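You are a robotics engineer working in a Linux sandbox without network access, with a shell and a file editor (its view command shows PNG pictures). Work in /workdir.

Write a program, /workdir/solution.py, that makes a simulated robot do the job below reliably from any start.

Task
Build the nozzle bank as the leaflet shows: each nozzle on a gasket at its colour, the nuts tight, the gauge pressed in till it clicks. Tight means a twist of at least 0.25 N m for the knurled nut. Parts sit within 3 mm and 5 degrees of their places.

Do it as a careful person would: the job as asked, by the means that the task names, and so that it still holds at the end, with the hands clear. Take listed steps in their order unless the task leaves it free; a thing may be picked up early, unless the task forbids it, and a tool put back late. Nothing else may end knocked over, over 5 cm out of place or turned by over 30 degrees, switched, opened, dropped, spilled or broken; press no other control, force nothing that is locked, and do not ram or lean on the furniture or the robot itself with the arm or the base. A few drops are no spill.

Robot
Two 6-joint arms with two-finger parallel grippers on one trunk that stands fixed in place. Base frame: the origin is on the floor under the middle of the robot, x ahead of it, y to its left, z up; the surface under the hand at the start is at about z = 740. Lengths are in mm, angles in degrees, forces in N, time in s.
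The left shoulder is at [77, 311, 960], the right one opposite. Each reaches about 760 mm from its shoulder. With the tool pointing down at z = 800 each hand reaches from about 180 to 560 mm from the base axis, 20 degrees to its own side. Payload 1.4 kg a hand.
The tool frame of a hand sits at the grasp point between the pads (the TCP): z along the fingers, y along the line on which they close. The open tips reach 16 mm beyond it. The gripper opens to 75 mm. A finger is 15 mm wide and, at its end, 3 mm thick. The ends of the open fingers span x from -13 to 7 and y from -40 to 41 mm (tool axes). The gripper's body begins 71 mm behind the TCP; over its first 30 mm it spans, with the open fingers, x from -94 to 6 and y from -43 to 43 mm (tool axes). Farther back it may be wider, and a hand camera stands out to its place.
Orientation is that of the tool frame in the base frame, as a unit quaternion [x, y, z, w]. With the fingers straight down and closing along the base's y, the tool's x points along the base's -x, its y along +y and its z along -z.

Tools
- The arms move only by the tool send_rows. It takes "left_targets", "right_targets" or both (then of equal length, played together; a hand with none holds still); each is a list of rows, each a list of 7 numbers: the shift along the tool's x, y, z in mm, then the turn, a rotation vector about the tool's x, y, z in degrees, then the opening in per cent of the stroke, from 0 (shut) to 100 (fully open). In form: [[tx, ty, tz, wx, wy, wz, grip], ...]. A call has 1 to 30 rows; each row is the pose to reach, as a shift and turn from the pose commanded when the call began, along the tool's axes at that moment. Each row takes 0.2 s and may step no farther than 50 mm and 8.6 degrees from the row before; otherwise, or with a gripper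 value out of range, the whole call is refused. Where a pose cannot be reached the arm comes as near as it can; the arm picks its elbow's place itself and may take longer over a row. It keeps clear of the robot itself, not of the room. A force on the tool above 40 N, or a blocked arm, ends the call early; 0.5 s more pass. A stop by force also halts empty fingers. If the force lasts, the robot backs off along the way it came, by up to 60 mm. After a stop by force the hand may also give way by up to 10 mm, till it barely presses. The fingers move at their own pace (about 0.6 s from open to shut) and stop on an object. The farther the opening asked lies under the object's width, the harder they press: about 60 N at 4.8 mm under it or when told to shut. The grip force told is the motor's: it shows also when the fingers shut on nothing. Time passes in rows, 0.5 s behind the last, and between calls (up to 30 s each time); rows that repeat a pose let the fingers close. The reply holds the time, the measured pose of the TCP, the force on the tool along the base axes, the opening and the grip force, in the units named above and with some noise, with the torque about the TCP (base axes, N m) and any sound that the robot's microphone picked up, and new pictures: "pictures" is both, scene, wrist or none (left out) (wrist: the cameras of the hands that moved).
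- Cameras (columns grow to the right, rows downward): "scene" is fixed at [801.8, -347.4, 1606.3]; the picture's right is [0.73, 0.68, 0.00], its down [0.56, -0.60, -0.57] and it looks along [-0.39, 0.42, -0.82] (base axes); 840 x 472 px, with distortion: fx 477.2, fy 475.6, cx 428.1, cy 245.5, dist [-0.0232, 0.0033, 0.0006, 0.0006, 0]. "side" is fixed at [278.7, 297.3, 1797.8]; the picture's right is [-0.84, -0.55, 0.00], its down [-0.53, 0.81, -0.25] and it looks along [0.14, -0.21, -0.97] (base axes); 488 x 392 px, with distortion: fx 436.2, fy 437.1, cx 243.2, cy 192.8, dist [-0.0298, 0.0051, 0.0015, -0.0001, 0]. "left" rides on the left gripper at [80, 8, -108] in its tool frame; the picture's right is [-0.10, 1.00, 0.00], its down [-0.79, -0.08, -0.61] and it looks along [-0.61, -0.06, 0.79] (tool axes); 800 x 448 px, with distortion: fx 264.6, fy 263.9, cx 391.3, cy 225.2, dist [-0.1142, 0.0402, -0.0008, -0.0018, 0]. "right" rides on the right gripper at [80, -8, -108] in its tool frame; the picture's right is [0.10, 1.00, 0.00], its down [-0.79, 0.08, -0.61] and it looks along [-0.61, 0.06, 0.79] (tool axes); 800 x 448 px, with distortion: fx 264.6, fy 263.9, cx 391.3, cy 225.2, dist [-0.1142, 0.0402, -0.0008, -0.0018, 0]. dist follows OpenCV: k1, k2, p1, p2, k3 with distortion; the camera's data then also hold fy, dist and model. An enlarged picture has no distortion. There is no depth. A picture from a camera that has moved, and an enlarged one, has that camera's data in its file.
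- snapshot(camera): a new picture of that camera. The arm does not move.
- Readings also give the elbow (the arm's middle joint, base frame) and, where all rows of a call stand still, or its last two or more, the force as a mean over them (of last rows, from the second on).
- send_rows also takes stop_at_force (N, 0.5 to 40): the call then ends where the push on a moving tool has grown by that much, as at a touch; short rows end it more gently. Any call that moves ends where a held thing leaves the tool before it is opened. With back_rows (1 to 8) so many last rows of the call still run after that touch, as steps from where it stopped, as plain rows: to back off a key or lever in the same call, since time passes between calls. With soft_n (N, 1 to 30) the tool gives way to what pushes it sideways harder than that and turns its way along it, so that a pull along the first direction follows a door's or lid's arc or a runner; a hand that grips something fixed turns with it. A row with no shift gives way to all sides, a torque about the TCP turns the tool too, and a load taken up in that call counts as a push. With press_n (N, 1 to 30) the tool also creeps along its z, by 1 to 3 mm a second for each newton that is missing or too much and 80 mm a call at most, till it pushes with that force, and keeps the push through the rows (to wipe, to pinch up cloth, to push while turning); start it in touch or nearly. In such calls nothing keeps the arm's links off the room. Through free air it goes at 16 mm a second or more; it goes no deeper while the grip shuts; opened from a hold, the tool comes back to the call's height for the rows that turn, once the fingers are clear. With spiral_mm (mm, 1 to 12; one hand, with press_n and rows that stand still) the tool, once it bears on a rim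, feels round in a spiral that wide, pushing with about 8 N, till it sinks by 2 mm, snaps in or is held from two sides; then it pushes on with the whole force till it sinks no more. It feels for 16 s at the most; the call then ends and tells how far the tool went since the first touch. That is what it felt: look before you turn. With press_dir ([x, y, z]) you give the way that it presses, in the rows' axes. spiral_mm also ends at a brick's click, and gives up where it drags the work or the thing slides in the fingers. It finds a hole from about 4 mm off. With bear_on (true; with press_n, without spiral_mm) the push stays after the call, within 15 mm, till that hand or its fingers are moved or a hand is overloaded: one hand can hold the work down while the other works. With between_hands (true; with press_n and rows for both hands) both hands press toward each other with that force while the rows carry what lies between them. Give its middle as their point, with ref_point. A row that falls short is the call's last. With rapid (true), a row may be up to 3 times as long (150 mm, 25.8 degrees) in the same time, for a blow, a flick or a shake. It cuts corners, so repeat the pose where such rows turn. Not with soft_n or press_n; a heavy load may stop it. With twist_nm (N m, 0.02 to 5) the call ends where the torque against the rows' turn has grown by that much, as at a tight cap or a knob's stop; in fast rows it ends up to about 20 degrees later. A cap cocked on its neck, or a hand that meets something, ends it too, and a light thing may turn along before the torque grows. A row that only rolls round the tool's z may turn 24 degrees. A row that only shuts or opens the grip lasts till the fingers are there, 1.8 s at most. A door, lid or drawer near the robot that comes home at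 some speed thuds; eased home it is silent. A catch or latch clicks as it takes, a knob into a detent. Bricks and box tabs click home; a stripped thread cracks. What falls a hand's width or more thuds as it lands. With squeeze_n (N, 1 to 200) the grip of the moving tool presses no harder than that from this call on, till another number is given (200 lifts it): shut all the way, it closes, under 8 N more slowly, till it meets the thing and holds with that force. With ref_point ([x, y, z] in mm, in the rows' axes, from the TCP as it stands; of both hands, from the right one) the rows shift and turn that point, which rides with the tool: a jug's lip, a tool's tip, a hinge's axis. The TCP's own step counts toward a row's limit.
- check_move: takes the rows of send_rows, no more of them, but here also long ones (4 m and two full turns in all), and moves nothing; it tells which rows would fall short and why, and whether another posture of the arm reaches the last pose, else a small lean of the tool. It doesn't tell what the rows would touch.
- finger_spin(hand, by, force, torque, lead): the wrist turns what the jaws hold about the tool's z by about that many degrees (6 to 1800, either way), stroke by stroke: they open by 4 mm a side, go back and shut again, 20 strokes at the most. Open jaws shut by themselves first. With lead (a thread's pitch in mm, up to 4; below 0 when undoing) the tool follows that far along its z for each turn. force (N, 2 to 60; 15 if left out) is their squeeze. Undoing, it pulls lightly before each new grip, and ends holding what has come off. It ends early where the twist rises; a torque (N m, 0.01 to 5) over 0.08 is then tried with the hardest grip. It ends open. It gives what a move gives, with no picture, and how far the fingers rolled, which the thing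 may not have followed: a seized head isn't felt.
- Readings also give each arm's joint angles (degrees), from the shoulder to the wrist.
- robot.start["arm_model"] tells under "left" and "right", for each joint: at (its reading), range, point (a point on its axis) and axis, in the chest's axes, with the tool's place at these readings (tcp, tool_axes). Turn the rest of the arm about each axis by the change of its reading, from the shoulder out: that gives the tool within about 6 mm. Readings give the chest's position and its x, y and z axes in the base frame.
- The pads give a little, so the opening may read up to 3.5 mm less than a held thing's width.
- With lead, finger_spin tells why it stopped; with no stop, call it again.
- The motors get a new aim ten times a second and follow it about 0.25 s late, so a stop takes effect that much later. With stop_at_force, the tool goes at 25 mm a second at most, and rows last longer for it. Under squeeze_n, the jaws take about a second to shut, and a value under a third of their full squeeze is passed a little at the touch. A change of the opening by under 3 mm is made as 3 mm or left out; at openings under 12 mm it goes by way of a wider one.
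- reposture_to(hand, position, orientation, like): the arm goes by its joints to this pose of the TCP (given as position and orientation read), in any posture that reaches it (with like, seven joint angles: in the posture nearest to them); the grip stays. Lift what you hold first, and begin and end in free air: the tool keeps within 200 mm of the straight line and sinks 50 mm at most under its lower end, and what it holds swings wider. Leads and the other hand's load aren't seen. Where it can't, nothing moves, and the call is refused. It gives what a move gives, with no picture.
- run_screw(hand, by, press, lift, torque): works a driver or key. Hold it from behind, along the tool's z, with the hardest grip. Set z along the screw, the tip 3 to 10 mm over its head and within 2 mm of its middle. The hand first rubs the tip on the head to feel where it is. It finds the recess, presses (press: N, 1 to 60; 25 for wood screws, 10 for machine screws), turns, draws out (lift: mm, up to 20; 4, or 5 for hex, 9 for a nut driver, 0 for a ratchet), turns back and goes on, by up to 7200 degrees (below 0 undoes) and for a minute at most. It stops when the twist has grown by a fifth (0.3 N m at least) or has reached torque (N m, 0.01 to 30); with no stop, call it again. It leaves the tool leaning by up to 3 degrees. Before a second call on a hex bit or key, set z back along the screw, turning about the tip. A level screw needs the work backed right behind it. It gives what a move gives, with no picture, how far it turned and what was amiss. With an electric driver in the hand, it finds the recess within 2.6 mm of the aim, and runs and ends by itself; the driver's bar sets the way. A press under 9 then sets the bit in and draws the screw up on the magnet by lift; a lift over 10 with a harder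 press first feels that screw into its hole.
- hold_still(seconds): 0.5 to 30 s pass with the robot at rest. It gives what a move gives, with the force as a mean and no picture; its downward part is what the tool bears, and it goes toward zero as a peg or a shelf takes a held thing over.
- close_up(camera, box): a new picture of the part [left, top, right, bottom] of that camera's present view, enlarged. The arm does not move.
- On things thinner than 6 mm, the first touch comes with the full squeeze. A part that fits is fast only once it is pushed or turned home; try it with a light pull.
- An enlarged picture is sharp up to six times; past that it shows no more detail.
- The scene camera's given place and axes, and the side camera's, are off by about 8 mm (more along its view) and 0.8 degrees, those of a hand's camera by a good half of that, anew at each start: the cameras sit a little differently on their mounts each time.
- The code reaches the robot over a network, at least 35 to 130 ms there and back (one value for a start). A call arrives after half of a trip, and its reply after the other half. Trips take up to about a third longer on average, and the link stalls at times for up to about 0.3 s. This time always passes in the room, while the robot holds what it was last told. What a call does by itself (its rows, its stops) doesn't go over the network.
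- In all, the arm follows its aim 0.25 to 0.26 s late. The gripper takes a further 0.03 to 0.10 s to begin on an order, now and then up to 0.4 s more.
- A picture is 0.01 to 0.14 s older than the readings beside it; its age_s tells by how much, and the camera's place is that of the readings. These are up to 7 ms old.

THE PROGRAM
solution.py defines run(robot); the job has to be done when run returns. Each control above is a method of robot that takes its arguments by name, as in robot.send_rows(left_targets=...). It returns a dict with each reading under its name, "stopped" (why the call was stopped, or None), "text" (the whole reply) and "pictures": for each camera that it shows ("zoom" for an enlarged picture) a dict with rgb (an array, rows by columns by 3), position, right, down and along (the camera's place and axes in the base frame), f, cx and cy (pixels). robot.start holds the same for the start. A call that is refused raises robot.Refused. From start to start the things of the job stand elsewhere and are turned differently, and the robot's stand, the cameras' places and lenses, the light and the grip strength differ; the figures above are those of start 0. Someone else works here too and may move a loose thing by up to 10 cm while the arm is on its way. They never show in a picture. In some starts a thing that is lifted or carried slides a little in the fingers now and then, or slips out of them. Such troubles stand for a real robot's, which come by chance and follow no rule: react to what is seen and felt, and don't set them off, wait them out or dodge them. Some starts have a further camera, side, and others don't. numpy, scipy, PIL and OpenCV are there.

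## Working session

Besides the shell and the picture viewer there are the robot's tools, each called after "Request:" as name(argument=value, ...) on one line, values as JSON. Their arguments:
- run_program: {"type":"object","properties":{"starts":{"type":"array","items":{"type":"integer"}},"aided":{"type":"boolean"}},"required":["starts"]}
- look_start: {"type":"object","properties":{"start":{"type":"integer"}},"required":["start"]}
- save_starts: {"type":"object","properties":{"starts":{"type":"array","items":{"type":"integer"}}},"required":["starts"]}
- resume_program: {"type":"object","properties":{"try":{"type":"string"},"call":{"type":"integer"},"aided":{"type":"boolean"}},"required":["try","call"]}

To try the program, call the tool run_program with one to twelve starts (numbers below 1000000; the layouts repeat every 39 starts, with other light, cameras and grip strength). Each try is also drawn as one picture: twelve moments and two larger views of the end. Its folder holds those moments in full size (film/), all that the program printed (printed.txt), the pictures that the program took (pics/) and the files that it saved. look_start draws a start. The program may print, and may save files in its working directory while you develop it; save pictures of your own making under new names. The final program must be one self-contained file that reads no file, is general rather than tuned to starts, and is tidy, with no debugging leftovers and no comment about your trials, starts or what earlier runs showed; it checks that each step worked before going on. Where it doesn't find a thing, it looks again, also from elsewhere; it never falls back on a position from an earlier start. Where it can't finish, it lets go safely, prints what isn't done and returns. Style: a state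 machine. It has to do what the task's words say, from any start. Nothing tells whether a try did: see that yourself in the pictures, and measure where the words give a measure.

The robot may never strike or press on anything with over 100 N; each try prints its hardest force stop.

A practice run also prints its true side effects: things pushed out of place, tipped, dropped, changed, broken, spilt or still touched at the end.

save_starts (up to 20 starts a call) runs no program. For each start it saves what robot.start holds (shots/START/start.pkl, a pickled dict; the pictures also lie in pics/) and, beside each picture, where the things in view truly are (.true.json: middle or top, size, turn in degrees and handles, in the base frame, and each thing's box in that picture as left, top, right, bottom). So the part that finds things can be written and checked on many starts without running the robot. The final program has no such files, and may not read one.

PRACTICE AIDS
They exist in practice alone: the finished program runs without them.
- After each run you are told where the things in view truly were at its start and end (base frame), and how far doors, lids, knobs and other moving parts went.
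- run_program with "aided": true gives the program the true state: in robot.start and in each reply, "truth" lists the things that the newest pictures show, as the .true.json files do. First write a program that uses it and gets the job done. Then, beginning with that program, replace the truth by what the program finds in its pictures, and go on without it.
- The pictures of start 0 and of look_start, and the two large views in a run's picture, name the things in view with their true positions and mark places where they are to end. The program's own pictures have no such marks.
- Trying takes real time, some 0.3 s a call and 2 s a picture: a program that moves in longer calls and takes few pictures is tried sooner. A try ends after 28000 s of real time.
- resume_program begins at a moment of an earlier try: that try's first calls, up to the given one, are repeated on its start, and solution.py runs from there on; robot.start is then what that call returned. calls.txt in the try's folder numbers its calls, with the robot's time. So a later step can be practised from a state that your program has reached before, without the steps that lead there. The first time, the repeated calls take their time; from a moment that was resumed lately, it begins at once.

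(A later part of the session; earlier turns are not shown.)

```bash
cd /workdir && ls runs | tail -8 && grep -v 'fit b\|settle' runs/020_start3/notes.txt | cut -c1-200 | head -150
```

```text
020_start0
020_start1
020_start10
020_start13
020_start2
020_start20
020_start3
020_start4
0 SURVEY 
38   missing [] [9, 9]
38 SLIDE_BLOCK 
45   round right block 24 [-1.4 -0.4  1.5]
46   shut 31.5 56.6
46   to [475.1  22.7 749.4] 91
51   left block [497.4   6.9 749.9] 86
51 FETCH_BLOCK 
56   round right block 36 [0.4 0.1 0.6]
57   shut 31.3 56.8
57   to [292.  98. 740.] 90
58 !! Setback: the right arm was stopped: stopped in row 16 (right hand): the arm was blocked; the commanded pose is now the measured one
58 RECOVER 
62   left block [485.5  -3.1 749.6] 86
64 FETCH_BLOCK 
68   round right block 24 [1.  0.8 1.1]
69   shut 31.5 57.0
69   to [292.  98. 740.] 90
72   lifted 817.0 [483.6  -5.4 805.3] 1.3 [31.9 45.2 67.9 41.7 83.2 -7.4] 17.213724625655026
78   left block [291.4 103.4 740.9] 91
78 PICK gasket
81   fit gasket 0.72 1.00 [ 0.7 -0.   1.4 -0.8 -2.   0. ]
85   round left gasket 0 [-0.3 -0.6  0.4]
86   shut 27.5 21.5
87 FIT gasket
90   fit gasket 0.62 1.00 [-1.5 -0.   0.6  2.8 -2.2 -0.3]
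92   insert red True [-0.  -0.9  4.8]
96   fit gasket 0.65 0.92 [ 0.2 -0.3 -0.1  0.5  0.7  0. ]
96   sits gasket red True False
96 PICK gasket
98   fit gasket 0.72 1.00 [ 0.5 -0.4  1.4 -0.6 -2.2  0. ]
103   round left gasket 0 [-0.3 -0.3 -0.4]
104   shut 27.9 22.2
105 FIT gasket
108   fit gasket 0.59 1.00 [-1.1 -0.2 -1.8 11.2 -0.7  0.2]
112   insert green False [-1.  -0.1  9.9]
116   fit gasket 0.65 1.00 [-0.3 -0.1  0.4  0.8 -0.7  0.2]
122   insert green False [-1.5 -1.7  9.7]
126   fit gasket 0.63 1.00 [ 0.2 -0.  -0.4  0.6  0.   0.2]
133   insert green False [-1.2 -1.4 10.2]
134 !! Setback: the gasket does not go on
134 RECOVER gasket
138   fit gasket 0.62 1.00 [ 1.5 -0.1 -1.6 -0.2  1.1 -0.4]
142   fit gasket 0.62 1.00 [-0.7 -2.2  1.3 -0.1 -1.6 -0. ]
144 PICK gasket
146   fit gasket 0.63 1.00 [-1.   0.8  1.4  0.9 -1.7 -0. ]
155   round left gasket 0 [0.  0.5 4.8]
156   shut 27.3 21.4
157 FIT gasket
160   fit gasket 0.58 1.00 [-0.2  0.1  0.2 -0.8 -0.4 -0.1]
165   insert green True [-0.4 -0.6  3.5]
169   fit gasket 0.58 0.92 [-0.  -0.2 -0.7  1.   0.2 -0. ]
169   sits gasket green True False
169 PICK gasket
172   fit gasket 0.72 1.00 [-0.4  0.5  1.3  0.2 -2.  -0. ]
176   round right gasket 0 [-0.3  0.1 -0.9]
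177   shut 27.9 20.0
178 FIT gasket
181   fit gasket 0.67 1.00 [-1.   0.3  0.5  0.6 -1.9 -0.1]
190   insert blue False [0.5 0.9 6.2]
194   fit gasket 0.62 1.00 [-0.1  0.   0.1  0.2 -0.4  0. ]
200   insert blue True [-0.   0.2  5.4]
204   fit gasket 0.69 0.92 [ 0.2  0.   0.6 -0.7  1.2  0. ]
204   sits gasket blue True False
204 PICK gasket
206   fit gasket 0.71 1.00 [ 0.7 -0.1  1.  -0.1 -1.5 -0. ]
210   round right gasket 0 [-0.7  0.1 -0.6]
211   shut 27.9 21.9
212 FIT gasket
215   fit gasket 0.65 1.00 [-1.   0.4  1.1 -0.3 -2.  -0.1]
221   insert yellow False [-0.   0.3  6.1]
225   fit gasket 0.65 1.00 [ 0.1 -0.  -0.1  0.6 -0.1 -0.1]
230   insert yellow True [0.2 0.4 5.4]
234   fit gasket 0.62 0.92 [-0.1  0.2 -0.7 -0.1  0.  -0. ]
234   sits gasket yellow True False
234 PICK red nozzle
237   fit red 0.53 1.00 [ 1.4  0.2 -0.2 -1.5 -0.5  0. ]
239   round left red nozzle 0 [-0.7 -0.4  0.6]
240   shut 19.7 17.5
241 FIT red nozzle
244   fit red 0.47 1.00 [-0.3 -0.  -0.5  0.4 -1.   0. ]
246   insert red True [-0.3 -0.1  0.1]
250   fit red 0.54 1.00 [-0.1  0.4  0.  -0.4 -0.2  0. ]
250   sits red nozzle red True False
250 PICK green nozzle
252   fit green 0.57 1.00 [ 1.3 -0.8  0.4 -0.5 -1.  -0. ]
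255   round left green nozzle 0 [0.4 0.8 0.4]
256   shut 19.3 16.3
257 FIT green nozzle
260   fit green 0.44 1.00 [-1.6  0.3  0.  -0.3 -1.4 -0.1]
262   insert green True [-0.2 -0.9 -0.4]
266   fit green 0.58 1.00 [ 0.6  0.1  0.9 -0.  -1.3 -0. ]
266   sits green nozzle green True False
266 PICK blue nozzle
270   round left blue nozzle 0 [-0.1  0.5  0.6]
271   shut 19.7 17.7
272 FIT blue nozzle
277   insert blue True [-0.   0.1 -0.1]
281   sits blue nozzle blue True False
281 PICK yellow nozzle
283   fit yellow 0.56 1.00 [ 0.8 -0.3 -0.2 -0.8  0.1  0. ]
286   round left yellow nozzle 0 [-1.2  0.8 -0.9]
287   shut 19.7 18.5
288 FIT yellow nozzle
291   fit yellow 0.46 1.00 [-0.5  0.2 -0.   0.  -0.4 -0. ]
295   insert yellow True [-0.3  0.4  0.4]
299   fit yellow 0.49 0.98 [-0.3  0.5 -0.8  0.3  0.4  0. ]
299   sits yellow nozzle yellow True False
299 PICK nut
301   fit nut 0.62 1.00 [ 1.2 -0.5  1.1  1.6 -4.8 -0. ]
308   round left nut 10 [-1.1  0.3  0.9]
309   shut 40.3 22.5
310 FIT nut
313   fit nut 0.62 1.00 [ 0.7  0.5  1.3 -1.3  4.1 -0.2]
316   insert red True [-0.4 -1.1 -1.3]
320   fit nut 0.65 0.85 [-0.1 -0.1  4.  -1.8 -0.7  0. ]
320   sits nut red True False
320   fit red 0.56 0.65 [ 0.1  0.1  0.  -1.1 -0.5  0. ]
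320   sits red nozzle red True False
320 PICK nut
323   fit nut 0.64 1.00 [ 0.7  0.2  0.1  0.2 -2.3 -0. ]
327   round right nut 12 [-0.4 -0.   1.2]
328   shut 40.7 22.6
329 !! Setback: the right arm was stopped: stopped in row 6 (right hand): the held thing left the tool; the commanded pose is now the measured one
329 RECOVER nut
332 SURVEY 
366   missing [] [9, 9]
366 INSPECT nut
370   fit yellow 0.49 1.00 [-0.2  0.2  0.1 -0.6 -0.1 -0. ]
370   sits yellow nozzle yellow True False
373   sits blue nozzle blue True False
376   fit green 0.57 1.00 [ 0.5  0.1  1.2 -0.  -1.2  0. ]
376   sits green nozzle green True False
379   fit nut 0.69 0.83 [-0.2  0.2  4.3 -0.4 -1.3  0. ]
379   sits nut red True False
379   fit red 0.52 0.65 [ 0.1  0.3  0.1 -0.6 -0.5  0. ]
379   sits red nozzle red True False
379 PICK nut
381   fit nut 0.63 0.64 [ 0.2 -2.4  1.9 -0.6  0.1 -0. ]
385   round left nut 18 [ 0.1 -1.5  0.7]
386   shut 40.5 23.2
387 FIT nut
390   fit nut 0.70 1.00 [-2.9 -0.2 -0.1  0.7 -6.4  0.3]
395   insert green True [-0.6 -0.9  0.7]
399   fit nut 0.72 0.80 [ 0.  -0.2  1.5 -1.3  0.3  0. ]
399   sits nut green True False
399   fit green 0.60 0.57 [-0.2  0.3  2.1 -0.3  0.3 -0. ]
399   sits green nozzle green True False
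399 PICK nut
402   fit nut 0.65 1.00 [ 0.7  0.1  0.9  0.1 -2.8 -0. ]
```

```bash
cd /workdir && grep -v 'fit b\|settle' runs/020_start3/notes.txt | cut -c1-200 | tail -n +151 | grep -v '  fit '; head -40 v/mon.txt; pkill -f mon.txt; ls runs/020_start0 runs/020_start1 runs/020_start3; cat runs/020_start0/printed.txt | tail -5
```

```text
406   round right nut 0 [-0.8  0.9 -0.7]
407   shut 40.7 22.1
408 FIT nut
416   insert blue True [1.2 1.4 2.3]
420   sits nut blue True False
420   sits blue nozzle blue True False
420 PICK nut
425   round right nut 0 [-0.8 -0.2 -0.4]
426   shut 40.1 23.0
427 FIT nut
435   insert yellow True [0.2 0.2 0.1]
439   sits nut yellow True False
439   sits yellow nozzle yellow True False
439 TIGHTEN nut
445   round left nut 0 [-0.4 -0.6 -0.2]
446   shut 40.5 22.7
453   stroke 24 [230.0, 0.07] [ 1.7 -0.7 -2.7]
456   shut 40.1 22.1
463   stroke 24 [230.0, 0.08] [ 1.2  0.  -2.1]
466   shut 40.3 22.6
473   stroke 24 [230.0, 0.04] [-1.7 -0.2 -2.3]
476   shut 40.5 21.9
483   stroke 24 [230.0, 0.06] [-2.7  1.5 -2.9]
486   shut 40.5 22.4
492   stroke 24 [188.0, 0.32] [ 2.6 -1.2 -2.8]
495   shut 40.3 33.7
497   stroke 35 [20.0, 0.58] [-2.  -1.9 -2.5]
500   sits nut red True True
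500   sits red nozzle red True False
500 TIGHTEN nut
505   round left nut 0 [ 0.2 -0.2 -0. ]
506   shut 40.7 22.8
513   stroke 24 [220.0, 0.09] [ 1.7 -1.2 -2.6]
516   shut 40.3 22.9
523   stroke 24 [220.0, 0.1] [ 0.4  0.2 -4.5]
526   shut 40.3 22.1
531   stroke 24 [140.0, 0.46] [ 3.1 -2.4 -1.7]
533   shut 40.1 33.5
540   stroke 35 [220.0, 0.09] [ 0.4 -1.  -3.6]
543   shut 40.5 22.6
545   stroke 24 [20.0, 0.34] [ 3.9 -1.4 -2. ]
547   shut 40.5 33.7
552   stroke 35 [140.0, 1.05] [ 5.5 -2.2  0.5]
554   shut 40.5 33.5
559   stroke 35 [140.0, 1.17] [ 5.6 -0.2 -0.2]
561   shut 40.1 34.0
564   stroke 35 [60.0, 0.53] [ 0.3  0.4 -5.4]
566   shut 40.3 33.0
568   stroke 35 [20.0, 0.44] [-0.7 -0.  -0.7]
571   sits nut green True True
571   sits green nozzle green True False
571 TIGHTEN nut
575   round left nut 0 [ 0.8 -0.6  0.7]
576   shut 40.7 22.5
583   stroke 24 [220.0, 0.08] [ 1.3 -1.  -1.8]
586   shut 40.5 22.3
593   stroke 24 [220.0, 0.1] [ 0.9 -0.9 -1.4]
596   shut 40.1 23.1
603   stroke 24 [220.0, 0.07] [ 1.5 -1.3 -2.3]
606   shut 40.5 22.4
613   stroke 24 [220.0, 0.1] [ 1.7 -1.3 -3. ]
616   shut 40.5 22.8
623   stroke 24 [220.0, 0.35] [ 2.1 -1.7 -4.1]
626   shut 40.3 34.0
628   stroke 35 [20.0, 0.45] [ 3.8 -3.6  0.2]
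631   sits nut blue True True
631   sits blue nozzle blue True False
631 TIGHTEN nut
637   round left nut 0 [ 0.4 -2.  -1.5]
638   shut 40.7 22.6
645   stroke 24 [220.0, 0.12] [ 1.5  0.3 -5.1]
648   shut 40.5 22.9
655   stroke 24 [220.0, 0.05] [ 1.2  0.5 -5. ]
658   shut 40.1 22.2
665   stroke 24 [220.0, 0.01] [ 0.7  0.9 -4.5]
668   shut 40.5 22.5
675   stroke 24 [220.0, 0.08] [ 1.  -0.2 -6.1]
678   shut 40.7 22.1
685   stroke 24 [220.0, 0.22] [ 1.   0.5 -5.6]
688   shut 40.3 23.3
690   stroke 24 [20.0, 0.33] [ 0.1 -1.  -4.5]
692   shut 40.5 33.7
694   stroke 35 [20.0, 0.5] [-0.9 -1.6 -4.4]
697   sits nut yellow True True
697   sits yellow nozzle yellow True False
697 PICK gauge
702   round right gauge 0 [-0.9 -0.5  1.8]
703   shut 39.7 56.8
704 FIT gauge
712   insert gauge True [-0.   1.1  2.8]
715   press True 39.40479631636677
719   sits gauge gauge True True
719 INSPECT gauge
723   sits nut yellow True True
723   sits yellow nozzle yellow True False
726   sits nut blue True True
726   sits blue nozzle blue True False
729   sits nut green True True
729   sits green nozzle green True False
732   sits nut red True True
732   sits red nozzle red True False
736   sits gauge gauge True False
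736 PICK gauge
745   round left gauge 0 [-0.2  0.3  1.8]
746   shut 39.7 56.7
747 FIT gauge
751 !! Setback: the block is not where it was
751 RECOVER gauge
759 !! Setback: the gauge is not where it was
759 RECOVER gauge
761 SURVEY 
798 !! Setback: the block is nowhere to be seen
798 RECOVER gauge
800 FINISH gauge
801 !! Not done: press in the gauge at the gauge port
03:16:01
Mem:            3984         363        3218          13         628        3621
  RSS %CPU     TIME COMMAND
13424  0.2 00:01:06 /process_api --firecracker-init --addr 0.0.0.0:2024 --max-ws-buffer-size 32768 -
 5156  0.0 00:00:00 bash /dev/fd/3
03:16:21
Mem:            3984         350        3234          13         624        3634
  RSS %CPU     TIME COMMAND
13424  0.2 00:01:06 /process_api --firecracker-init --addr 0.0.0.0:2024 --max-ws-buffer-size 32768 -
 5156  0.0 00:00:00 bash /dev/fd/3
03:16:41
Mem:            3984         351        3234          13         623        3632
  RSS %CPU     TIME COMMAND
13424  0.2 00:01:06 /process_api --firecracker-init --addr 0.0.0.0:2024 --max-ws-buffer-size 32768 -
 5156  0.0 00:00:00 bash /dev/fd/3
03:17:01
Mem:            3984         352        3234          13         623        3632
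  RSS %CPU     TIME COMMAND
13424  0.2 00:01:06 /process_api --firecracker-init --addr 0.0.0.0:2024 --max-ws-buffer-size 32768 -
 5156  0.0 00:00:00 bash /dev/fd/3
03:17:21
Mem:            3984         351        3247          13         611        3633
  RSS %CPU     TIME COMMAND
13424  0.2 00:01:06 /process_api --firecracker-init --addr 0.0.0.0:2024 --max-ws-buffer-size 32768 -
 5156  0.0 00:00:00 bash /dev/fd/3
03:17:41
Mem:            3984         789        2783          13         636        3194
  RSS %CPU     TIME COMMAND
03:18:01
Mem:            3984         723        2880          13         605        3261
  RSS %CPU     TIME COMMAND
runs/020_start0:
pics
printed.txt
solution.py

runs/020_start1:
pics
printed.txt
solution.py

runs/020_start3:
calls.txt
film
film.png
log.pkl
notes.txt
pics
printed.txt
solution.py
state_144.pkl
state_169.pkl
state_204.pkl
state_234.pkl
state_250.pkl
state_266.pkl
state_281.pkl
state_299.pkl
state_320.pkl
state_379.pkl
state_38.pkl
state_399.pkl
state_420.pkl
state_439.pkl
state_500.pkl
state_51.pkl
state_571.pkl
state_631.pkl
state_64.pkl
state_697.pkl
state_719.pkl
state_736.pkl
state_78.pkl
state_96.pkl
```

```bash
cd /workdir && cat src/a_base.py src/b_shapes.py src/c_vision.py
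```

```text
"""Builds the nozzle bank: gaskets, nozzles, nuts and gauge on the manifold block.

Lengths are in mm, angles in degrees, forces in N and torques in N m. The world frame is
the robot's base frame, pinned to the board by the hand cameras.
"""
from collections import Counter, namedtuple
from functools import cached_property, lru_cache
from itertools import product

import cv2
import numpy as np
from scipy.optimize import least_squares
from scipy.spatial.transform import Rotation

X, Y, Z = np.eye(3)
TABLE_Z, BOARD_Z = 740.0, 748.0
TABLE_FRONT = -405.0   # the table's near edge, from the middle of the board


class Setback(Exception):
    """A step did not work out; the state machine looks again and tries anew."""


# ---------------------------------------------------------------------------- geometry

def norm(v):
    return np.linalg.norm(v, axis=-1)


def unit(v):
    v = np.asarray(v, float)
    return v / (norm(v)[..., None] + 1e-12)


def apply(matrix, v):
    return (matrix @ np.asarray(v, float)[..., None])[..., 0]


def transposed(matrix):
    return np.swapaxes(matrix, -1, -2)


def turn(vector):
    """Rotation matrix (or a stack of them) of a rotation vector in degrees."""
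    vector = np.radians(vector)
    return Rotation.from_rotvec(vector.reshape(-1, 3)).as_matrix().reshape(vector.shape + (3,))


def turn_vector(matrix):
    vector = Rotation.from_matrix(matrix.reshape(-1, 3, 3)).as_rotvec()
    return np.degrees(vector).reshape(matrix.shape[:-1])


def about(axis, degrees):
    return turn(np.multiply.outer(degrees, axis))


def angle(a, b):
    return np.degrees(np.arccos(np.clip((unit(a) * unit(b)).sum(-1), -1, 1)))


def wrap(degrees):
    return (degrees + 180) % 360 - 180


def azimuth(v):
    return np.degrees(np.arctan2(v[..., 1], v[..., 0]))


def heading(degrees):
    return about(Z, degrees)[..., 0]


def swing(a, b):
    """The shortest rotation that takes direction a to direction b."""
    axis = np.cross(a, b)
    return turn(unit(axis if norm(axis) > 1e-9 else np.cross(a, X + 0.3 * Y)) * angle(a, b))


def grid(*axes):
    """All combinations of the given values, one column per axis."""
    return np.stack(np.meshgrid(*axes, indexing="ij"), -1).reshape(-1, len(axes)).astype(float)


class Pose:
    """A rigid placement, or a stack of them: origin p and axes R."""

    def __init__(self, p=(0, 0, 0), R=np.eye(3)):
        p, R = np.asarray(p, float), np.asarray(R, float)
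        stack = np.broadcast_shapes(p.shape[:-1], R.shape[:-2])
        self.p, self.R = np.broadcast_to(p, stack + (3,)), np.broadcast_to(R, stack + (3, 3))

    def __matmul__(self, other):
        return Pose(self.p + apply(self.R, other.p), self.R @ other.R)

    def __call__(self, points):
        origin = self.p if self.p.ndim == 1 else self.p[:, None]
        return np.asarray(points, float) @ transposed(self.R) + origin

    def __getitem__(self, index):
        return Pose(self.p[index], self.R[index])

    def inverse(self):
        return Pose(-apply(transposed(self.R), self.p), transposed(self.R))

    def shifted(self, shift):
        return Pose(self.p + shift, self.R)

    def moved(self, step, pivot=None):
        """Turned by step[3:] about the pivot (else its origin) and shifted by step[:3]."""
        pivot, rotation = self.p if pivot is None else pivot, turn(step[..., 3:])
        return Pose(pivot + apply(rotation, self.p - pivot) + step[..., :3], rotation @ self.R)

    def minus(self, other):
        """The step that takes the other pose to this one."""
        return np.concatenate([self.p - other.p, turn_vector(self.R @ transposed(other.R))], -1)

    @property
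    def axis(self):
        return self.R[..., 2]

    @property
    def yaw(self):
        return azimuth(self.R[..., 0])

    @property
    def tilt(self):
        return angle(self.axis, Z)


def level(x, y, z, yaw=0.0):
    return Pose([x, y, z], about(Z, yaw))


def tool_axes(yaw, tilt=0.0):
    """Fingers down with the hand camera facing along yaw; tilt leans the fingertips that way."""
    return about(Z, yaw) @ about(-Y, tilt) @ np.diag([-1.0, 1.0, -1.0])


# ---------------------------------------------------------------------------- shapes

def ring(z, radius, x=0.0, y=0.0):
    """Points and tangents of a level circle."""
    outward = heading(np.linspace(0, 360, max(16, int(2.5 * radius)), endpoint=False))
    return outward * radius + [x, y, z], np.cross(Z, outward)


def line(a, b, spacing=3.0):
    """Points and tangents of a straight edge."""
    a, b = np.array(a, float), np.array(b, float)
    count = max(2, int(norm(b - a) / spacing))
    shares = (np.arange(count)[:, None] + 0.7) / (count + 0.4)
    return a + shares * (b - a), np.tile(unit(b - a), (count, 1))


def polygon(corners, spacing=3.0):
    return [line(a, b, spacing) for a, b in zip(corners, corners[1:] + corners[:1])]


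def rings(*circles):
    return np.vstack([ring(*circle)[0] for circle in circles])


class Shape:
    """What a thing looks like and the room it takes, in its own frame.

    Cylinders are (x, y, radius, bottom, top), boxes are (low corner, high corner), patches
    give surface points by colour, and rests are the tilts at which it can lie on a table.
    """

    def __init__(self, edges=(), cylinders=(), boxes=(), patches=None, middle=(0, 0, 0), rests=(0,)):
        self.fixed_edges, self.rests = list(edges), rests
        self.cylinders = np.array(cylinders, float).reshape(-1, 5)
        self.boxes = np.array(boxes, float).reshape(-1, 2, 3)
        self.patches = patches or {}
        self.middle = np.array(middle, float)

    def edges(self, eye):
        """Points and tangents of the edges that show from the eye."""
        found = self.fixed_edges + self.silhouettes(eye)
        points, tangents = (np.vstack(column) for column in zip(*found))
        shown = ~self.hides(points, eye)
        return points[shown], tangents[shown]

    def silhouettes(self, eye):
        found = []
        for x, y, radius, bottom, top in self.cylinders:
            sight = eye[:2] - [x, y]
            if norm(sight) > 1.2 * radius and top - bottom > 6:
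                spread = np.degrees(np.arccos(radius / norm(sight)))
                for side in radius * heading(azimuth(sight) + np.array([-spread, spread])):
                    found.append(line(side + [x, y, bottom], side + [x, y, top], 2.5))
        return found

    def hides(self, points, eye, skin=0.3):
        """Which points this shape covers from the eye."""
        sight = eye - points
        sight = np.where(abs(sight) < 1e-6, 1e-6, sight)
        hidden = np.zeros(len(points), bool)
        for x, y, radius, bottom, top in self.cylinders:
            span = np.sort((np.array([[bottom + skin], [top - skin]]) - points[:, 2]) / sight[:, 2], 0)
            near, far = np.clip(span, 0, 1)
            start, way = points[:, :2] - [x, y], sight[:, :2]
            share = np.clip(-(start * way).sum(1) / (way * way).sum(1), near, far)
            hidden |= (far > near) & (norm(start + share[:, None] * way) < radius - skin)
        for low, high in self.boxes:
            a, b = (low + skin - points) / sight, (high - skin - points) / sight
            hidden |= np.minimum(a, b).max(1).clip(0) < np.maximum(a, b).min(1).clip(None, 1)
        return hidden

    def distance(self, points):
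        """How far the points are from the shape; below zero inside it."""
        overhangs = [abs(points - (low + high) / 2) - (high - low) / 2 for low, high in self.boxes]
        for x, y, radius, bottom, top in self.cylinders:
            height = abs(points[..., 2] - (bottom + top) / 2) - (top - bottom) / 2
            overhangs.append(np.stack([norm(points[..., :2] - [x, y]) - radius, height], -1))
        return np.min([norm(o.clip(0)) + o.max(-1).clip(None, 0) for o in overhangs], 0)

    def outward(self, points):
        """The directions of the surface at these points."""
        return np.stack([self.distance(points + d) - self.distance(points - d) for d in np.eye(3)], -1)

    @cached_property
    def hull(self):
        """Points spread over the outside."""
        points = [rings((bottom, r, x, y), ((bottom + top) / 2, r, x, y), (top, r, x, y))[::2]
                  for x, y, r, bottom, top in self.cylinders]
        for low, high in self.boxes:
            counts = np.ceil((high - low) / 18).astype(int) + 1
            lattice = grid(*map(np.linspace, low, high, counts))
            points.append(lattice[((lattice == low) | (lattice == high)).any(1)])
        return np.vstack(points)

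    @cached_property
    def reach(self):
        """Radius about the middle that holds the whole shape."""
        return norm(self.hull - self.middle).max()


class BoardShape(Shape):
    """The board with its four gasket posts and the gauge holder; its top is at z = 0."""

    HALF = np.array([150.0, 360.0, 0.0])
    POSTS = [(-118, 168, 9), (-118, 106, 9), (-118, -53, 9), (-118, -115, 9)]
    HOLDER = (-115, -180, 6)

    def __init__(self, edges=()):
        stands = [(x, y, 11, 0, z) for x, y, z in self.POSTS] + [(*self.HOLDER[:2], 13, 0, 20)]
        super().__init__(edges, stands, [(-self.HALF - 8 * Z, self.HALF)])

    def silhouettes(self, eye):
        found = []
        for across, along in ((X, Y), (-X, Y), (Y, X), (-Y, X)):
            out, run = across * (self.HALF - 0.2), along * self.HALF
            foot = out - Z * (7.8 if eye @ across > out @ across else 0.2)
            found.append(line(foot - run, foot + run, 6))
        return found


# The block's frame lies on the middle of its underside; x points to the inlet.
PORT_X = {"yellow": -82.1, "blue": -12.1, "green": 57.9, "red": 127.9}
PORT_Y, SOCKET_X = 4.4, -139.3
BLOCK_TOP, BOSS_TOP, SPIGOT_TOP, SOCKET_TOP = 36.0, 50.0, 60.0, 52.0


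def block_shape():
    edges = polygon([(-162, -31.6, 35.6), (162, -31.6, 35.6), (162, 31.6, 35.6), (-162, 31.6, 35.6)], 8)
    edges += [ring(SOCKET_TOP, 8.8, SOCKET_X, PORT_Y), ring(SOCKET_TOP, 5.8, SOCKET_X, PORT_Y),
              ring(36, 9, SOCKET_X, PORT_Y)]
    cylinders = [(SOCKET_X, PORT_Y, 8.9, 36, SOCKET_TOP)]
    patches = {"yellow": rings((44, 8.9, SOCKET_X, PORT_Y))}
    for colour, x in PORT_X.items():
        edges += polygon([(x - 20, -29.6, 36), (x + 20, -29.6, 36), (x + 20, -18.7, 36), (x - 20, -18.7, 36)])
        edges += polygon([(x - 20, -32, 11), (x + 20, -32, 11), (x + 20, -32, 29), (x - 20, -32, 29)])
        edges += [ring(36, 16.1, x, PORT_Y), ring(BOSS_TOP, 15, x, PORT_Y), ring(BOSS_TOP, 6.7, x, PORT_Y),
                  ring(SPIGOT_TOP, 4.1, x, PORT_Y), ring(SPIGOT_TOP, 5.4, x, PORT_Y)]
        cylinders += [(x, PORT_Y, 16.2, 36, BOSS_TOP - 0.8), (x, PORT_Y, 6.6, 49, SPIGOT_TOP - 1.2)]
        label = grid(x + np.array([-17, -13, 13, 17]), [-27, -24, -21], [36])
        patches[colour] = np.vstack([label, patches.get(colour, label[:0])])
    boxes = [((-162.5, -32, 0), (162.5, 32, 36)), ((162, -11, 7), (184, 11, 29))]
    return Shape(edges, cylinders, boxes, patches, (0, 0, 30))


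def nozzle_shape(colour):
    circles = [(0, 14.5), (4.4, 14.3), (19.8, 10), (40.2, 10.1), (42.3, 8.7), (42.3, 6.5), (0, 7)]
    band = {colour: rings((22, 10.1), (29, 10.1), (36, 10.1))}
    return Shape([ring(*c) for c in circles], [(0, 0, 14.4, 0, 4), (0, 0, 10, 4, 41)], [], band, 21 * Z, (0, 97))


BOARD = BoardShape()
STOCKED_BOARD = BoardShape([ring(z + 4, 14.5, x, y) for x, y, z in BoardShape.POSTS])
BEAM = Shape([line((162, -420, z), (162, 420, z), 8) for z in (795, 858)], [], [((-40, -430, 795), (162, 430, 858))],
             middle=(162, 0, 826))
LEAFLET = Shape(boxes=[((0, -330, 0), (200, 330, 300))])
BLOCK = block_shape()
NOZZLES = {colour: nozzle_shape(colour) for colour in PORT_X}
GASKET = Shape([ring(0.3, 14.6), ring(3.5, 14.6), ring(3.5, 7.1), ring(0.3, 7.1)], [(0, 0, 14.6, 0, 3.5)], [],
               {"pale": rings((3.5, 11), (0, 11))}, 2 * Z)
NUT = Shape([ring(0.3, 20.55), ring(21, 20.15), ring(21, 10.7), ring(0, 16.5)], [(0, 0, 20.5, 0, 20.6)], [],
            {"yellow": rings((6, 20.6), (15, 20.6), (21, 15), (0, 18.5))}, 10.5 * Z, (0, 90, 180))
GAUGE = Shape([ring(0, 4), ring(20.7, 19.8), ring(36, 20.3), ring(37.5, 20.3), ring(38.3, 18.7)],
              [(0, 0, 4, 0, 20.7), (0, 0, 20.1, 20.7, 37.8)], [],
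              {"pale": rings((38, 9), (38, 15)), "dark": rings((28, 20.2), (20.7, 14)),
               "yellow": rings((8, 4.1))[::2]}, 25 * Z, (0, 51, 90, 180))

# A finger by its sections: place along the tool's z, thickness, and the pad's far edge in x.
FINGER_FRONT, FINGER_TIP = 7.0, 16.0
FINGER = np.array([(16, 2.65, -3.6), (13, 3.3, -6.4), (8, 4.1, -11.1), (0, 5.5, -17.8), (-6, 6.5, -21.2),
                   (-12, 7.75, -24.9), (-20, 11.1, -30.1), (-30, 15.2, -36.3), (-40, 19.3, -43),
                   (-50, 23.4, -62), (-60, 25.5, -94)])


class HandShape(Shape):
    """The gripper at an opening, in the tool frame."""

    def __init__(self, opening):
        self.half = opening / 2
        span = max(self.half + 26, 50)
        edges, boxes = [], [((-94, -span, -101), (FINGER_FRONT, span, -58))]
        for side in (-1, 1):
            pad = side * self.half
            edges.append(line((FINGER_FRONT - 1, pad, FINGER_TIP), (FINGER[0, 2], pad, FINGER_TIP)))
            for (z0, thick0, far0), (z1, thick1, far1) in zip(FINGER, FINGER[1:]):
                outer0, outer1 = pad + side * thick0, pad + side * thick1
                if z1 > -55:
                    edges.append(line((FINGER_FRONT, outer0, z0), (FINGER_FRONT, outer1, z1), 2))
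                if z1 > -45 and opening > 25:
                    edges.append(line((far0, pad, z0), (far1, pad, z1), 2))
                boxes.append(((far1, min(pad, outer1), z1), (FINGER_FRONT, max(pad, outer1), z0)))
        super().__init__(edges, [], boxes)

    def edges(self, eye):
        return tuple(np.vstack(column) for column in zip(*self.fixed_edges))

    @cached_property
    def fingers(self):
        points = []
        for z in (16, 13, 9, 4, -2, -10, -20, -32, -45):
            thick, far = (np.interp(-z, -FINGER[:, 0], FINGER[:, k]) for k in (1, 2))
            xs = np.linspace(far, FINGER_FRONT, 3 + int(-far / 14))
            points.append(grid(xs, np.outer([-1, 1], [self.half, self.half + thick]).ravel(), [z]))
        return np.vstack(points)

    @cached_property
    def body(self):
        """Points of the rails, the wrist and the camera."""
        span = self.boxes[0, 1, 1]
        return np.vstack([grid(np.linspace(-94, 7, 5), np.linspace(-span, span, 5), [-60]),
                          grid([-94, -44, 7], [-span, 0, span], [-101]),
                          rings((-150, 42, -44), (-205, 42, -44))[::13],
                          grid([60, 78, 96], [-26, 0, 26], [-126, -90]), grid([35], [-15, 15], [-115])])


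@lru_cache(maxsize=200)
def hand_shape(opening):
    return HandShape(opening)


# ---------------------------------------------------------------------------- vision

DIRECTIONS = 8
COLOURS = ("yellow", "red", "green", "blue", "pale", "dark")
< truncated lines 363-371 >
...TER_LINEAR, borderMode=cv2.BORDER_REPLICATE)


class Image:
    """Pixels, with the maps of edges and colours that are drawn from them."""

    def __init__(self, rgb):
        self.rgb = np.ascontiguousarray(rgb)
        self.size = np.array(rgb.shape[1::-1])
        self.spread_maps = {}

    @cached_property
    def lab(self):
        lab = cv2.cvtColor(self.rgb.astype(np.float32) / 255, cv2.COLOR_RGB2Lab)
        return cv2.GaussianBlur(lab, (0, 0), 0.7)

    @cached_property
    def chroma(self):
        """Logarithms of red and of blue against green, which shadows leave alone."""
        logs = np.log(cv2.GaussianBlur(self.rgb.astype(np.float32), (0, 0), 0.7) + 10)
        return logs[..., 0] - logs[..., 1], logs[..., 2] - logs[..., 1]

    @cached_property
    def colours(self):
        (red, blue), light = self.chroma, self.lab[..., 0]
        bluish = np.maximum(ramp(red, -0.5, -0.7), ramp(red, -0.12, -0.22) * ramp(light, 48, 58))
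        return {"yellow": ramp(blue, -0.15, -0.35) * ramp(red, -0.2, -0.08) * ramp(red + 0.25 * blue, 0.35, 0.2),
                "red": ramp(red + 0.25 * blue, 0.2, 0.4),
                "green": ramp(red, -0.17, -0.3) * ramp(blue, -0.14, -0.25),
                "blue": bluish * ramp(blue, 0, 0.08),
                "pale": ramp(light, 35, 55) * ramp(np.hypot(red, blue), 0.25, 0.12),
                "dark": ramp(light, 28, 16)}

    @cached_property
    def maps(self):
        """One map per edge direction, then one per colour, all from 0 to 1."""
        gx, gy = (cv2.Sobel(self.lab, -1, dx, 1 - dx) / 8 for dx in (1, 0))
        xx, xy, yy = (gx * gx).sum(2), (gx * gy).sum(2), (gy * gy).sum(2)
        normals = heading(np.arange(DIRECTIONS) * 180 / DIRECTIONS).astype(np.float32)
        slopes = np.sqrt(abs(np.array([xx * c * c + 2 * xy * c * s + yy * s * s for c, s, _ in normals])))
        edges = np.minimum(slopes / 4, 1) * (slopes >= 0.9 * slopes.max(0))
        return np.concatenate([edges, [self.colours[c] for c in COLOURS]]).astype(np.float32)

    def spread(self, width):
        """The maps, smeared over so many pixels."""
        if width not in self.spread_maps:
            kernel = np.ones((width | 1, width | 1), np.uint8)
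            self.spread_maps[width] = np.array([
                cv2.GaussianBlur(cv2.dilate(m, kernel) if k < DIRECTIONS else m, (0, 0), 0.3 + width / 2)
                for k, m in enumerate(self.maps)])
        return self.spread_maps[width]


class View:
    """An image with its lens, the camera's pose, and the things that stand in its way."""

    def __init__(self, image, focal, centre, distortion, camera, covers=()):
        self.image, self.focal, self.centre, self.distortion = image, focal, centre, distortion
        self.camera, self.covers = camera, list(covers)

    @classmethod
    def of(cls, picture, camera=None, covers=()):
        if camera is None:
            axes = np.array([picture["right"], picture["down"], picture["along"]]).T
            camera = Pose(picture["position"], turn(turn_vector(axes)))
        focal = np.array([picture["f"], picture.get("fy", picture["f"])])
        centre = np.array([picture["cx"], picture["cy"]])
        return cls(Image(picture["rgb"]), focal, centre, picture.get("dist"), camera, covers)

    def within(self, frame):
        """The same view, told in another frame."""
        back = frame.inverse()
        covers = [(shape, back @ pose) for shape, pose in self.covers]
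        return View(self.image, self.focal, self.centre, self.distortion, back @ self.camera, covers)

    def project(self, points):
        local = (points - self.camera.p) @ self.camera.R
        flat = local[..., :2] / np.maximum(local[..., 2:], 1)
        if self.distortion is not None:
            k1, k2, p1, p2 = self.distortion[:4]
            a, b = flat[..., 0], flat[..., 1]
            r2 = a * a + b * b
            radial = 1 + r2 * (k1 + k2 * r2) + 2 * (p1 * b + p2 * a)
            flat = np.stack([a * radial + p2 * r2, b * radial + p1 * r2], -1)
        return flat * self.focal + self.centre

    def scale(self, point):
        """Pixels per mm at a point."""
        return self.focal[0] / norm(point - self.camera.p)

    def shows(self, points, covers=()):
        pixels = self.project(points)
        shown = ((pixels > 3) & (pixels < self.image.size - 4)).all(-1)
        shown &= angle(points - self.camera.p, self.camera.axis) < 63
        for shape, pose in [*self.covers, *covers]:
            back = pose.inverse()
            shown[shown] = ~shape.hides(back(points[shown]), back(self.camera.p))
        return shown

    def plan(self, xs, ys, z):
        """The picture laid flat on a level plane, with the mask of what it shows."""
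        points = grid(xs, ys, [z])
        pixels = self.project(points).reshape(len(xs), len(ys), 2)
        return Image(sample(self.image.rgb, pixels)), self.shows(points).reshape(len(xs), len(ys))

    def crop(self, point, radius, finest=3.0):
        """A small view without distortion that looks straight at a point."""
        scale = min(self.scale(point) * 1.3, finest)
        half, focal = int(radius * scale) + 6, scale * norm(point - self.camera.p)
        camera = Pose(self.camera.p, swing(self.camera.axis, point - self.camera.p) @ self.camera.R)
        steps = np.arange(-half, half + 1)
        rays = camera(grid(steps, steps, [focal])[:, [1, 0, 2]] / scale).reshape(len(steps), len(steps), 3)
        blur = max(0.4 * self.scale(point) / scale, 0.1)
        rgb = sample(cv2.GaussianBlur(self.image.rgb, (0, 0), blur), self.project(rays))
        return Crop(self, Image(rgb), np.array([focal, focal]), np.array([half, half]), camera)


class Crop(View):
    def __init__(self, whole, image, focal, centre, camera):
        super().__init__(image, focal, centre, None, camera)
        self.whole = whole

    def shows(self, points, covers=()):
        return super().shows(points) & self.whole.shows(points, covers)


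class Fit:
    """A pose found in pictures; score is the share of the shape that they bear out."""

    def __init__(self, pose, score=0.0, shown=0.0, information=None):
        self.pose, self.score, self.shown, self.information = pose, score, shown, information


class Sight:
    """A shape as one view shows it."""

    def __init__(self, view, shape, covers=()):
        self.view, self.shape, self.covers = view, shape, covers

    def outline(self, pose):
        """Edge points that show, their normals in the picture, and their share of all."""
        points, tangents = self.shape.edges(pose.inverse()(self.view.camera.p))
        points, tangents = pose(points), tangents @ pose.R.T
        shown = self.view.shows(points, self.covers)
        points, tangents = points[shown], tangents[shown]
        along = unit(self.view.project(points + 0.01 * tangents) - self.view.project(points))
        return points, along[:, ::-1] * [1, -1], shown.mean()

    def patches(self, pose):
        """Coloured points that show, and the maps they belong to."""
        eye, points, layers = pose.inverse()(self.view.camera.p), [np.zeros((0, 3))], []
        for colour, patch in self.shape.patches.items():
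            facing = angle(self.shape.outward(patch), eye - patch) < 70
            patch = pose(patch[facing & ~self.shape.hides(patch, eye)])
            points.append(patch[self.view.shows(patch, self.covers)])
            layers += [DIRECTIONS + COLOURS.index(colour)] * len(points[-1])
        return np.vstack(points), np.array(layers, int)

    def features(self, pose):
        """Points of edges and patches, their maps and their weights."""
        points, normals, _ = self.outline(pose)
        layers = np.round(azimuth(normals) * DIRECTIONS / 180).astype(int) % DIRECTIONS
        kinds = [(p[::1 + len(p) // 150], k[::1 + len(p) // 150], weight)
                 for p, k, weight in ((points, layers, 0.65), (*self.patches(pose), 0.35))]
        weights = [np.full(len(p), weight / max(len(p), 12)) for p, _, weight in kinds]
        return np.vstack([k[0] for k in kinds]), np.concatenate([k[1] for k in kinds]), np.concatenate(weights)

    def read(self, maps, points, layers):
        pixels = np.clip(self.view.project(points).round(), 0, self.view.image.size - 1).astype(int)
        return maps[layers, pixels[..., 1], pixels[..., 0]]

    def colours(self, pose):
        return self.read(self.view.image.maps, *self.patches(pose))

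    def nearest_edges(self, pixels, normals, window):
        """Along each normal: the offset of the likeliest edge, and its strength."""
        offsets = np.arange(-window - 1, window + 1.01, 0.5)
        rays = pixels[:, None] + offsets[:, None] * normals[:, None]
        along = (normals[:, ::-1] * [1, -1])[:, None]
        profile = sum(sample(self.view.image.lab, rays + k * along) for k in (-1, 0, 1)) / 3
        slope = norm(profile[:, 2:] - profile[:, :-2])
        before, here, after, offsets = slope[:, :-2], slope[:, 1:-1], slope[:, 2:], offsets[2:-2]
        merit = np.sqrt(here) * np.exp(-0.5 * (offsets / (0.6 * window)) ** 2) * (here >= before) * (here > after)
        pick = np.arange(len(pixels)), merit.argmax(1)
        bend = np.minimum(before[pick] - 2 * here[pick] + after[pick], -1e-6)
        fine = np.clip(0.5 * (before[pick] - after[pick]) / bend, -0.5, 0.5)
        return offsets[pick[1]] + 0.5 * fine, here[pick] * (merit[pick] > 0)

    def equations(self, pose, pivot, window):
        """Per edge point: how a step moves it across its edge, how far off it is, and its weight."""
        points, normals, shown = self.outline(pose)
        if len(points) < 8:
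            return np.zeros((0, 6)), np.zeros(0), np.zeros(0), shown
        pixels = self.view.project(points)
        offsets, strength = self.nearest_edges(pixels, normals, window)
        nudged = Pose().moved(np.eye(6) * 0.01, pivot)(points)
        slopes = ((self.view.project(nudged) - pixels) * normals).sum(2).T / 0.01
        return slopes, offsets, ramp(strength, 0.7, 4), shown


class Matcher:
    """Lays a shape over its sights. Spreads are six deviations: shifts, then turns about the pivot."""

    def __init__(self, sights, pivot=None):
        self.sights, self.fixed_pivot = sights, pivot
        self.random = np.random.default_rng(0)

    def pivot(self, pose):
        return pose(self.sights[0].shape.middle) if self.fixed_pivot is None else self.fixed_pivot

    def search(self, guesses, spread, tries, keep):
        """The most likely poses about the guesses, by random search from coarse to fine."""
        runs = [(0, guess, [s.features(guess) for s in self.sights], np.zeros((1, 6))) for guess in guesses]
        runs = [run for run in runs if len(run[2][0][0]) > 10]
        if not runs:
            return []
        points, view = runs[0][2][0][0], self.sights[0].view
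        trial = Pose().moved(self.random.normal(size=(30, 6)) * spread, self.pivot(runs[0][1]))
        scatter = np.median(norm(view.project(trial(points)) - view.project(points)))
        widths = [w for w in (11, 7, 4, 2) if w < scatter / 2.2] + [1]
        for stage, width in enumerate(widths):
            share = 1.0 if stage == 0 else min(0.6, 1.2 * widths[stage - 1] / scatter)
            scored = []
            for _, guess, features, best in runs:
                steps = best[self.random.integers(len(best), size=tries)]
                steps = np.vstack([best, steps + self.random.normal(size=(tries, 6)) * spread * share])
                moves = Pose().moved(steps, self.pivot(guess))
                scores = np.mean([sight.read(sight.view.image.spread(width), moves(points), layers) @ weights
                                  for sight, (points, layers, weights) in zip(self.sights, features)], 0)
                scores -= 0.004 * ((steps / np.maximum(spread, 1e-3)) ** 2).sum(1)
                scored.append((scores.max(), guess, features, steps[np.argsort(-scores)[:10]]))
            runs = sorted(scored, key=lambda run: -run[0])[:keep if stage else 2 * keep]
        return [(guess.moved(best[0], self.pivot(guess)), guess) for _, guess, _, best in runs[:keep]]

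    def refine(self, pose, prior, spread, windows=(4, 3, 2, 2)):
        """Pulls the pose onto the edges, held to the prior within the spread."""
        hold = np.diag(1 / np.maximum(spread, 1e-3) ** 2)
        for window in windows:
            pivot = self.pivot(pose)
            *columns, shown = zip(*(sight.equations(pose, pivot, window) for sight in self.sights))
            slopes, offsets, weights = map(np.concatenate, columns)
            if not len(offsets):
                return Fit(pose)
            drift = np.r_[pivot - (prior @ pose.inverse())(pivot), pose.minus(prior)[3:]]
            step, trust = np.zeros(6), 6 * min(1, 50 * len(self.sights) / len(offsets))
            for _ in range(5):
                robust = weights / (1 + ((offsets - slopes @ step) / (0.25 * window)) ** 2)
                information = trust * (slopes.T * robust) @ slopes
                step = np.linalg.solve(information + hold, trust * slopes.T @ (robust * offsets) - hold @ drift)
            pose = pose.moved(step, pivot)
        score = (weights * np.exp(-0.5 * ((offsets - slopes @ step) / 0.8) ** 2)).sum() / (len(offsets) + 12)
        colours = np.concatenate([sight.colours(pose) for sight in self.sights])
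        if len(colours) > 3:
            score *= 0.3 + 0.7 * ramp(colours.mean(), 0, 0.6)
        return Fit(pose, score, max(shown), information)

    def find(self, guesses, spread, tries=400, keep=2):
        spread = np.array(spread, float)
        fits = [self.refine(pose, guess, spread) for pose, guess in self.search(guesses, spread, tries, keep)]
        return best_of(fits, guesses[0])


def best_of(fits, otherwise=None):
    return max(fits, key=lambda fit: fit.score, default=Fit(otherwise))


def find_board(view):
    """The board's pose from a fixed camera: a blue rectangle on the pale table."""
    cell, xs, ys = 4, np.arange(100, 1050, 4), np.arange(-700, 750, 4)
    image, shown = view.plan(xs, ys, BOARD_Z)
    (red, blue), light = image.chroma, image.lab[..., 0]
    evidence = ramp(blue - red, 0.2, 0.35) * (blue > 0.05) - (blue - red < 0.15) * ramp(light, 30, 45) * (red < 0)
    evidence, half = (evidence * shown).astype(np.float32), 105
    cells, best = grid(*[np.arange(-half, half + 1) * cell] * 2, [0]), (-np.inf, None)
    for yaw in range(-24, 25, 2):
        outside = (abs(cells @ about(Z, yaw)) - BoardShape.HALF).max(1).reshape(2 * half + 1, -1)
        pattern = np.where(outside <= 0, 1, -1.0 * (outside < 40)).astype(np.float32)
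        match = cv2.filter2D(evidence, -1, pattern, borderType=cv2.BORDER_CONSTANT)
        i, j = np.unravel_index(match.argmax(), match.shape)
        if match[i, j] > best[0]:
            best = match[i, j], level(xs[i], ys[j], BOARD_Z, yaw)
    return Matcher([Sight(view, STOCKED_BOARD)]).find([best[1]], [8, 8, 4, 0.4, 0.4, 1.2], 1500, 1)
```

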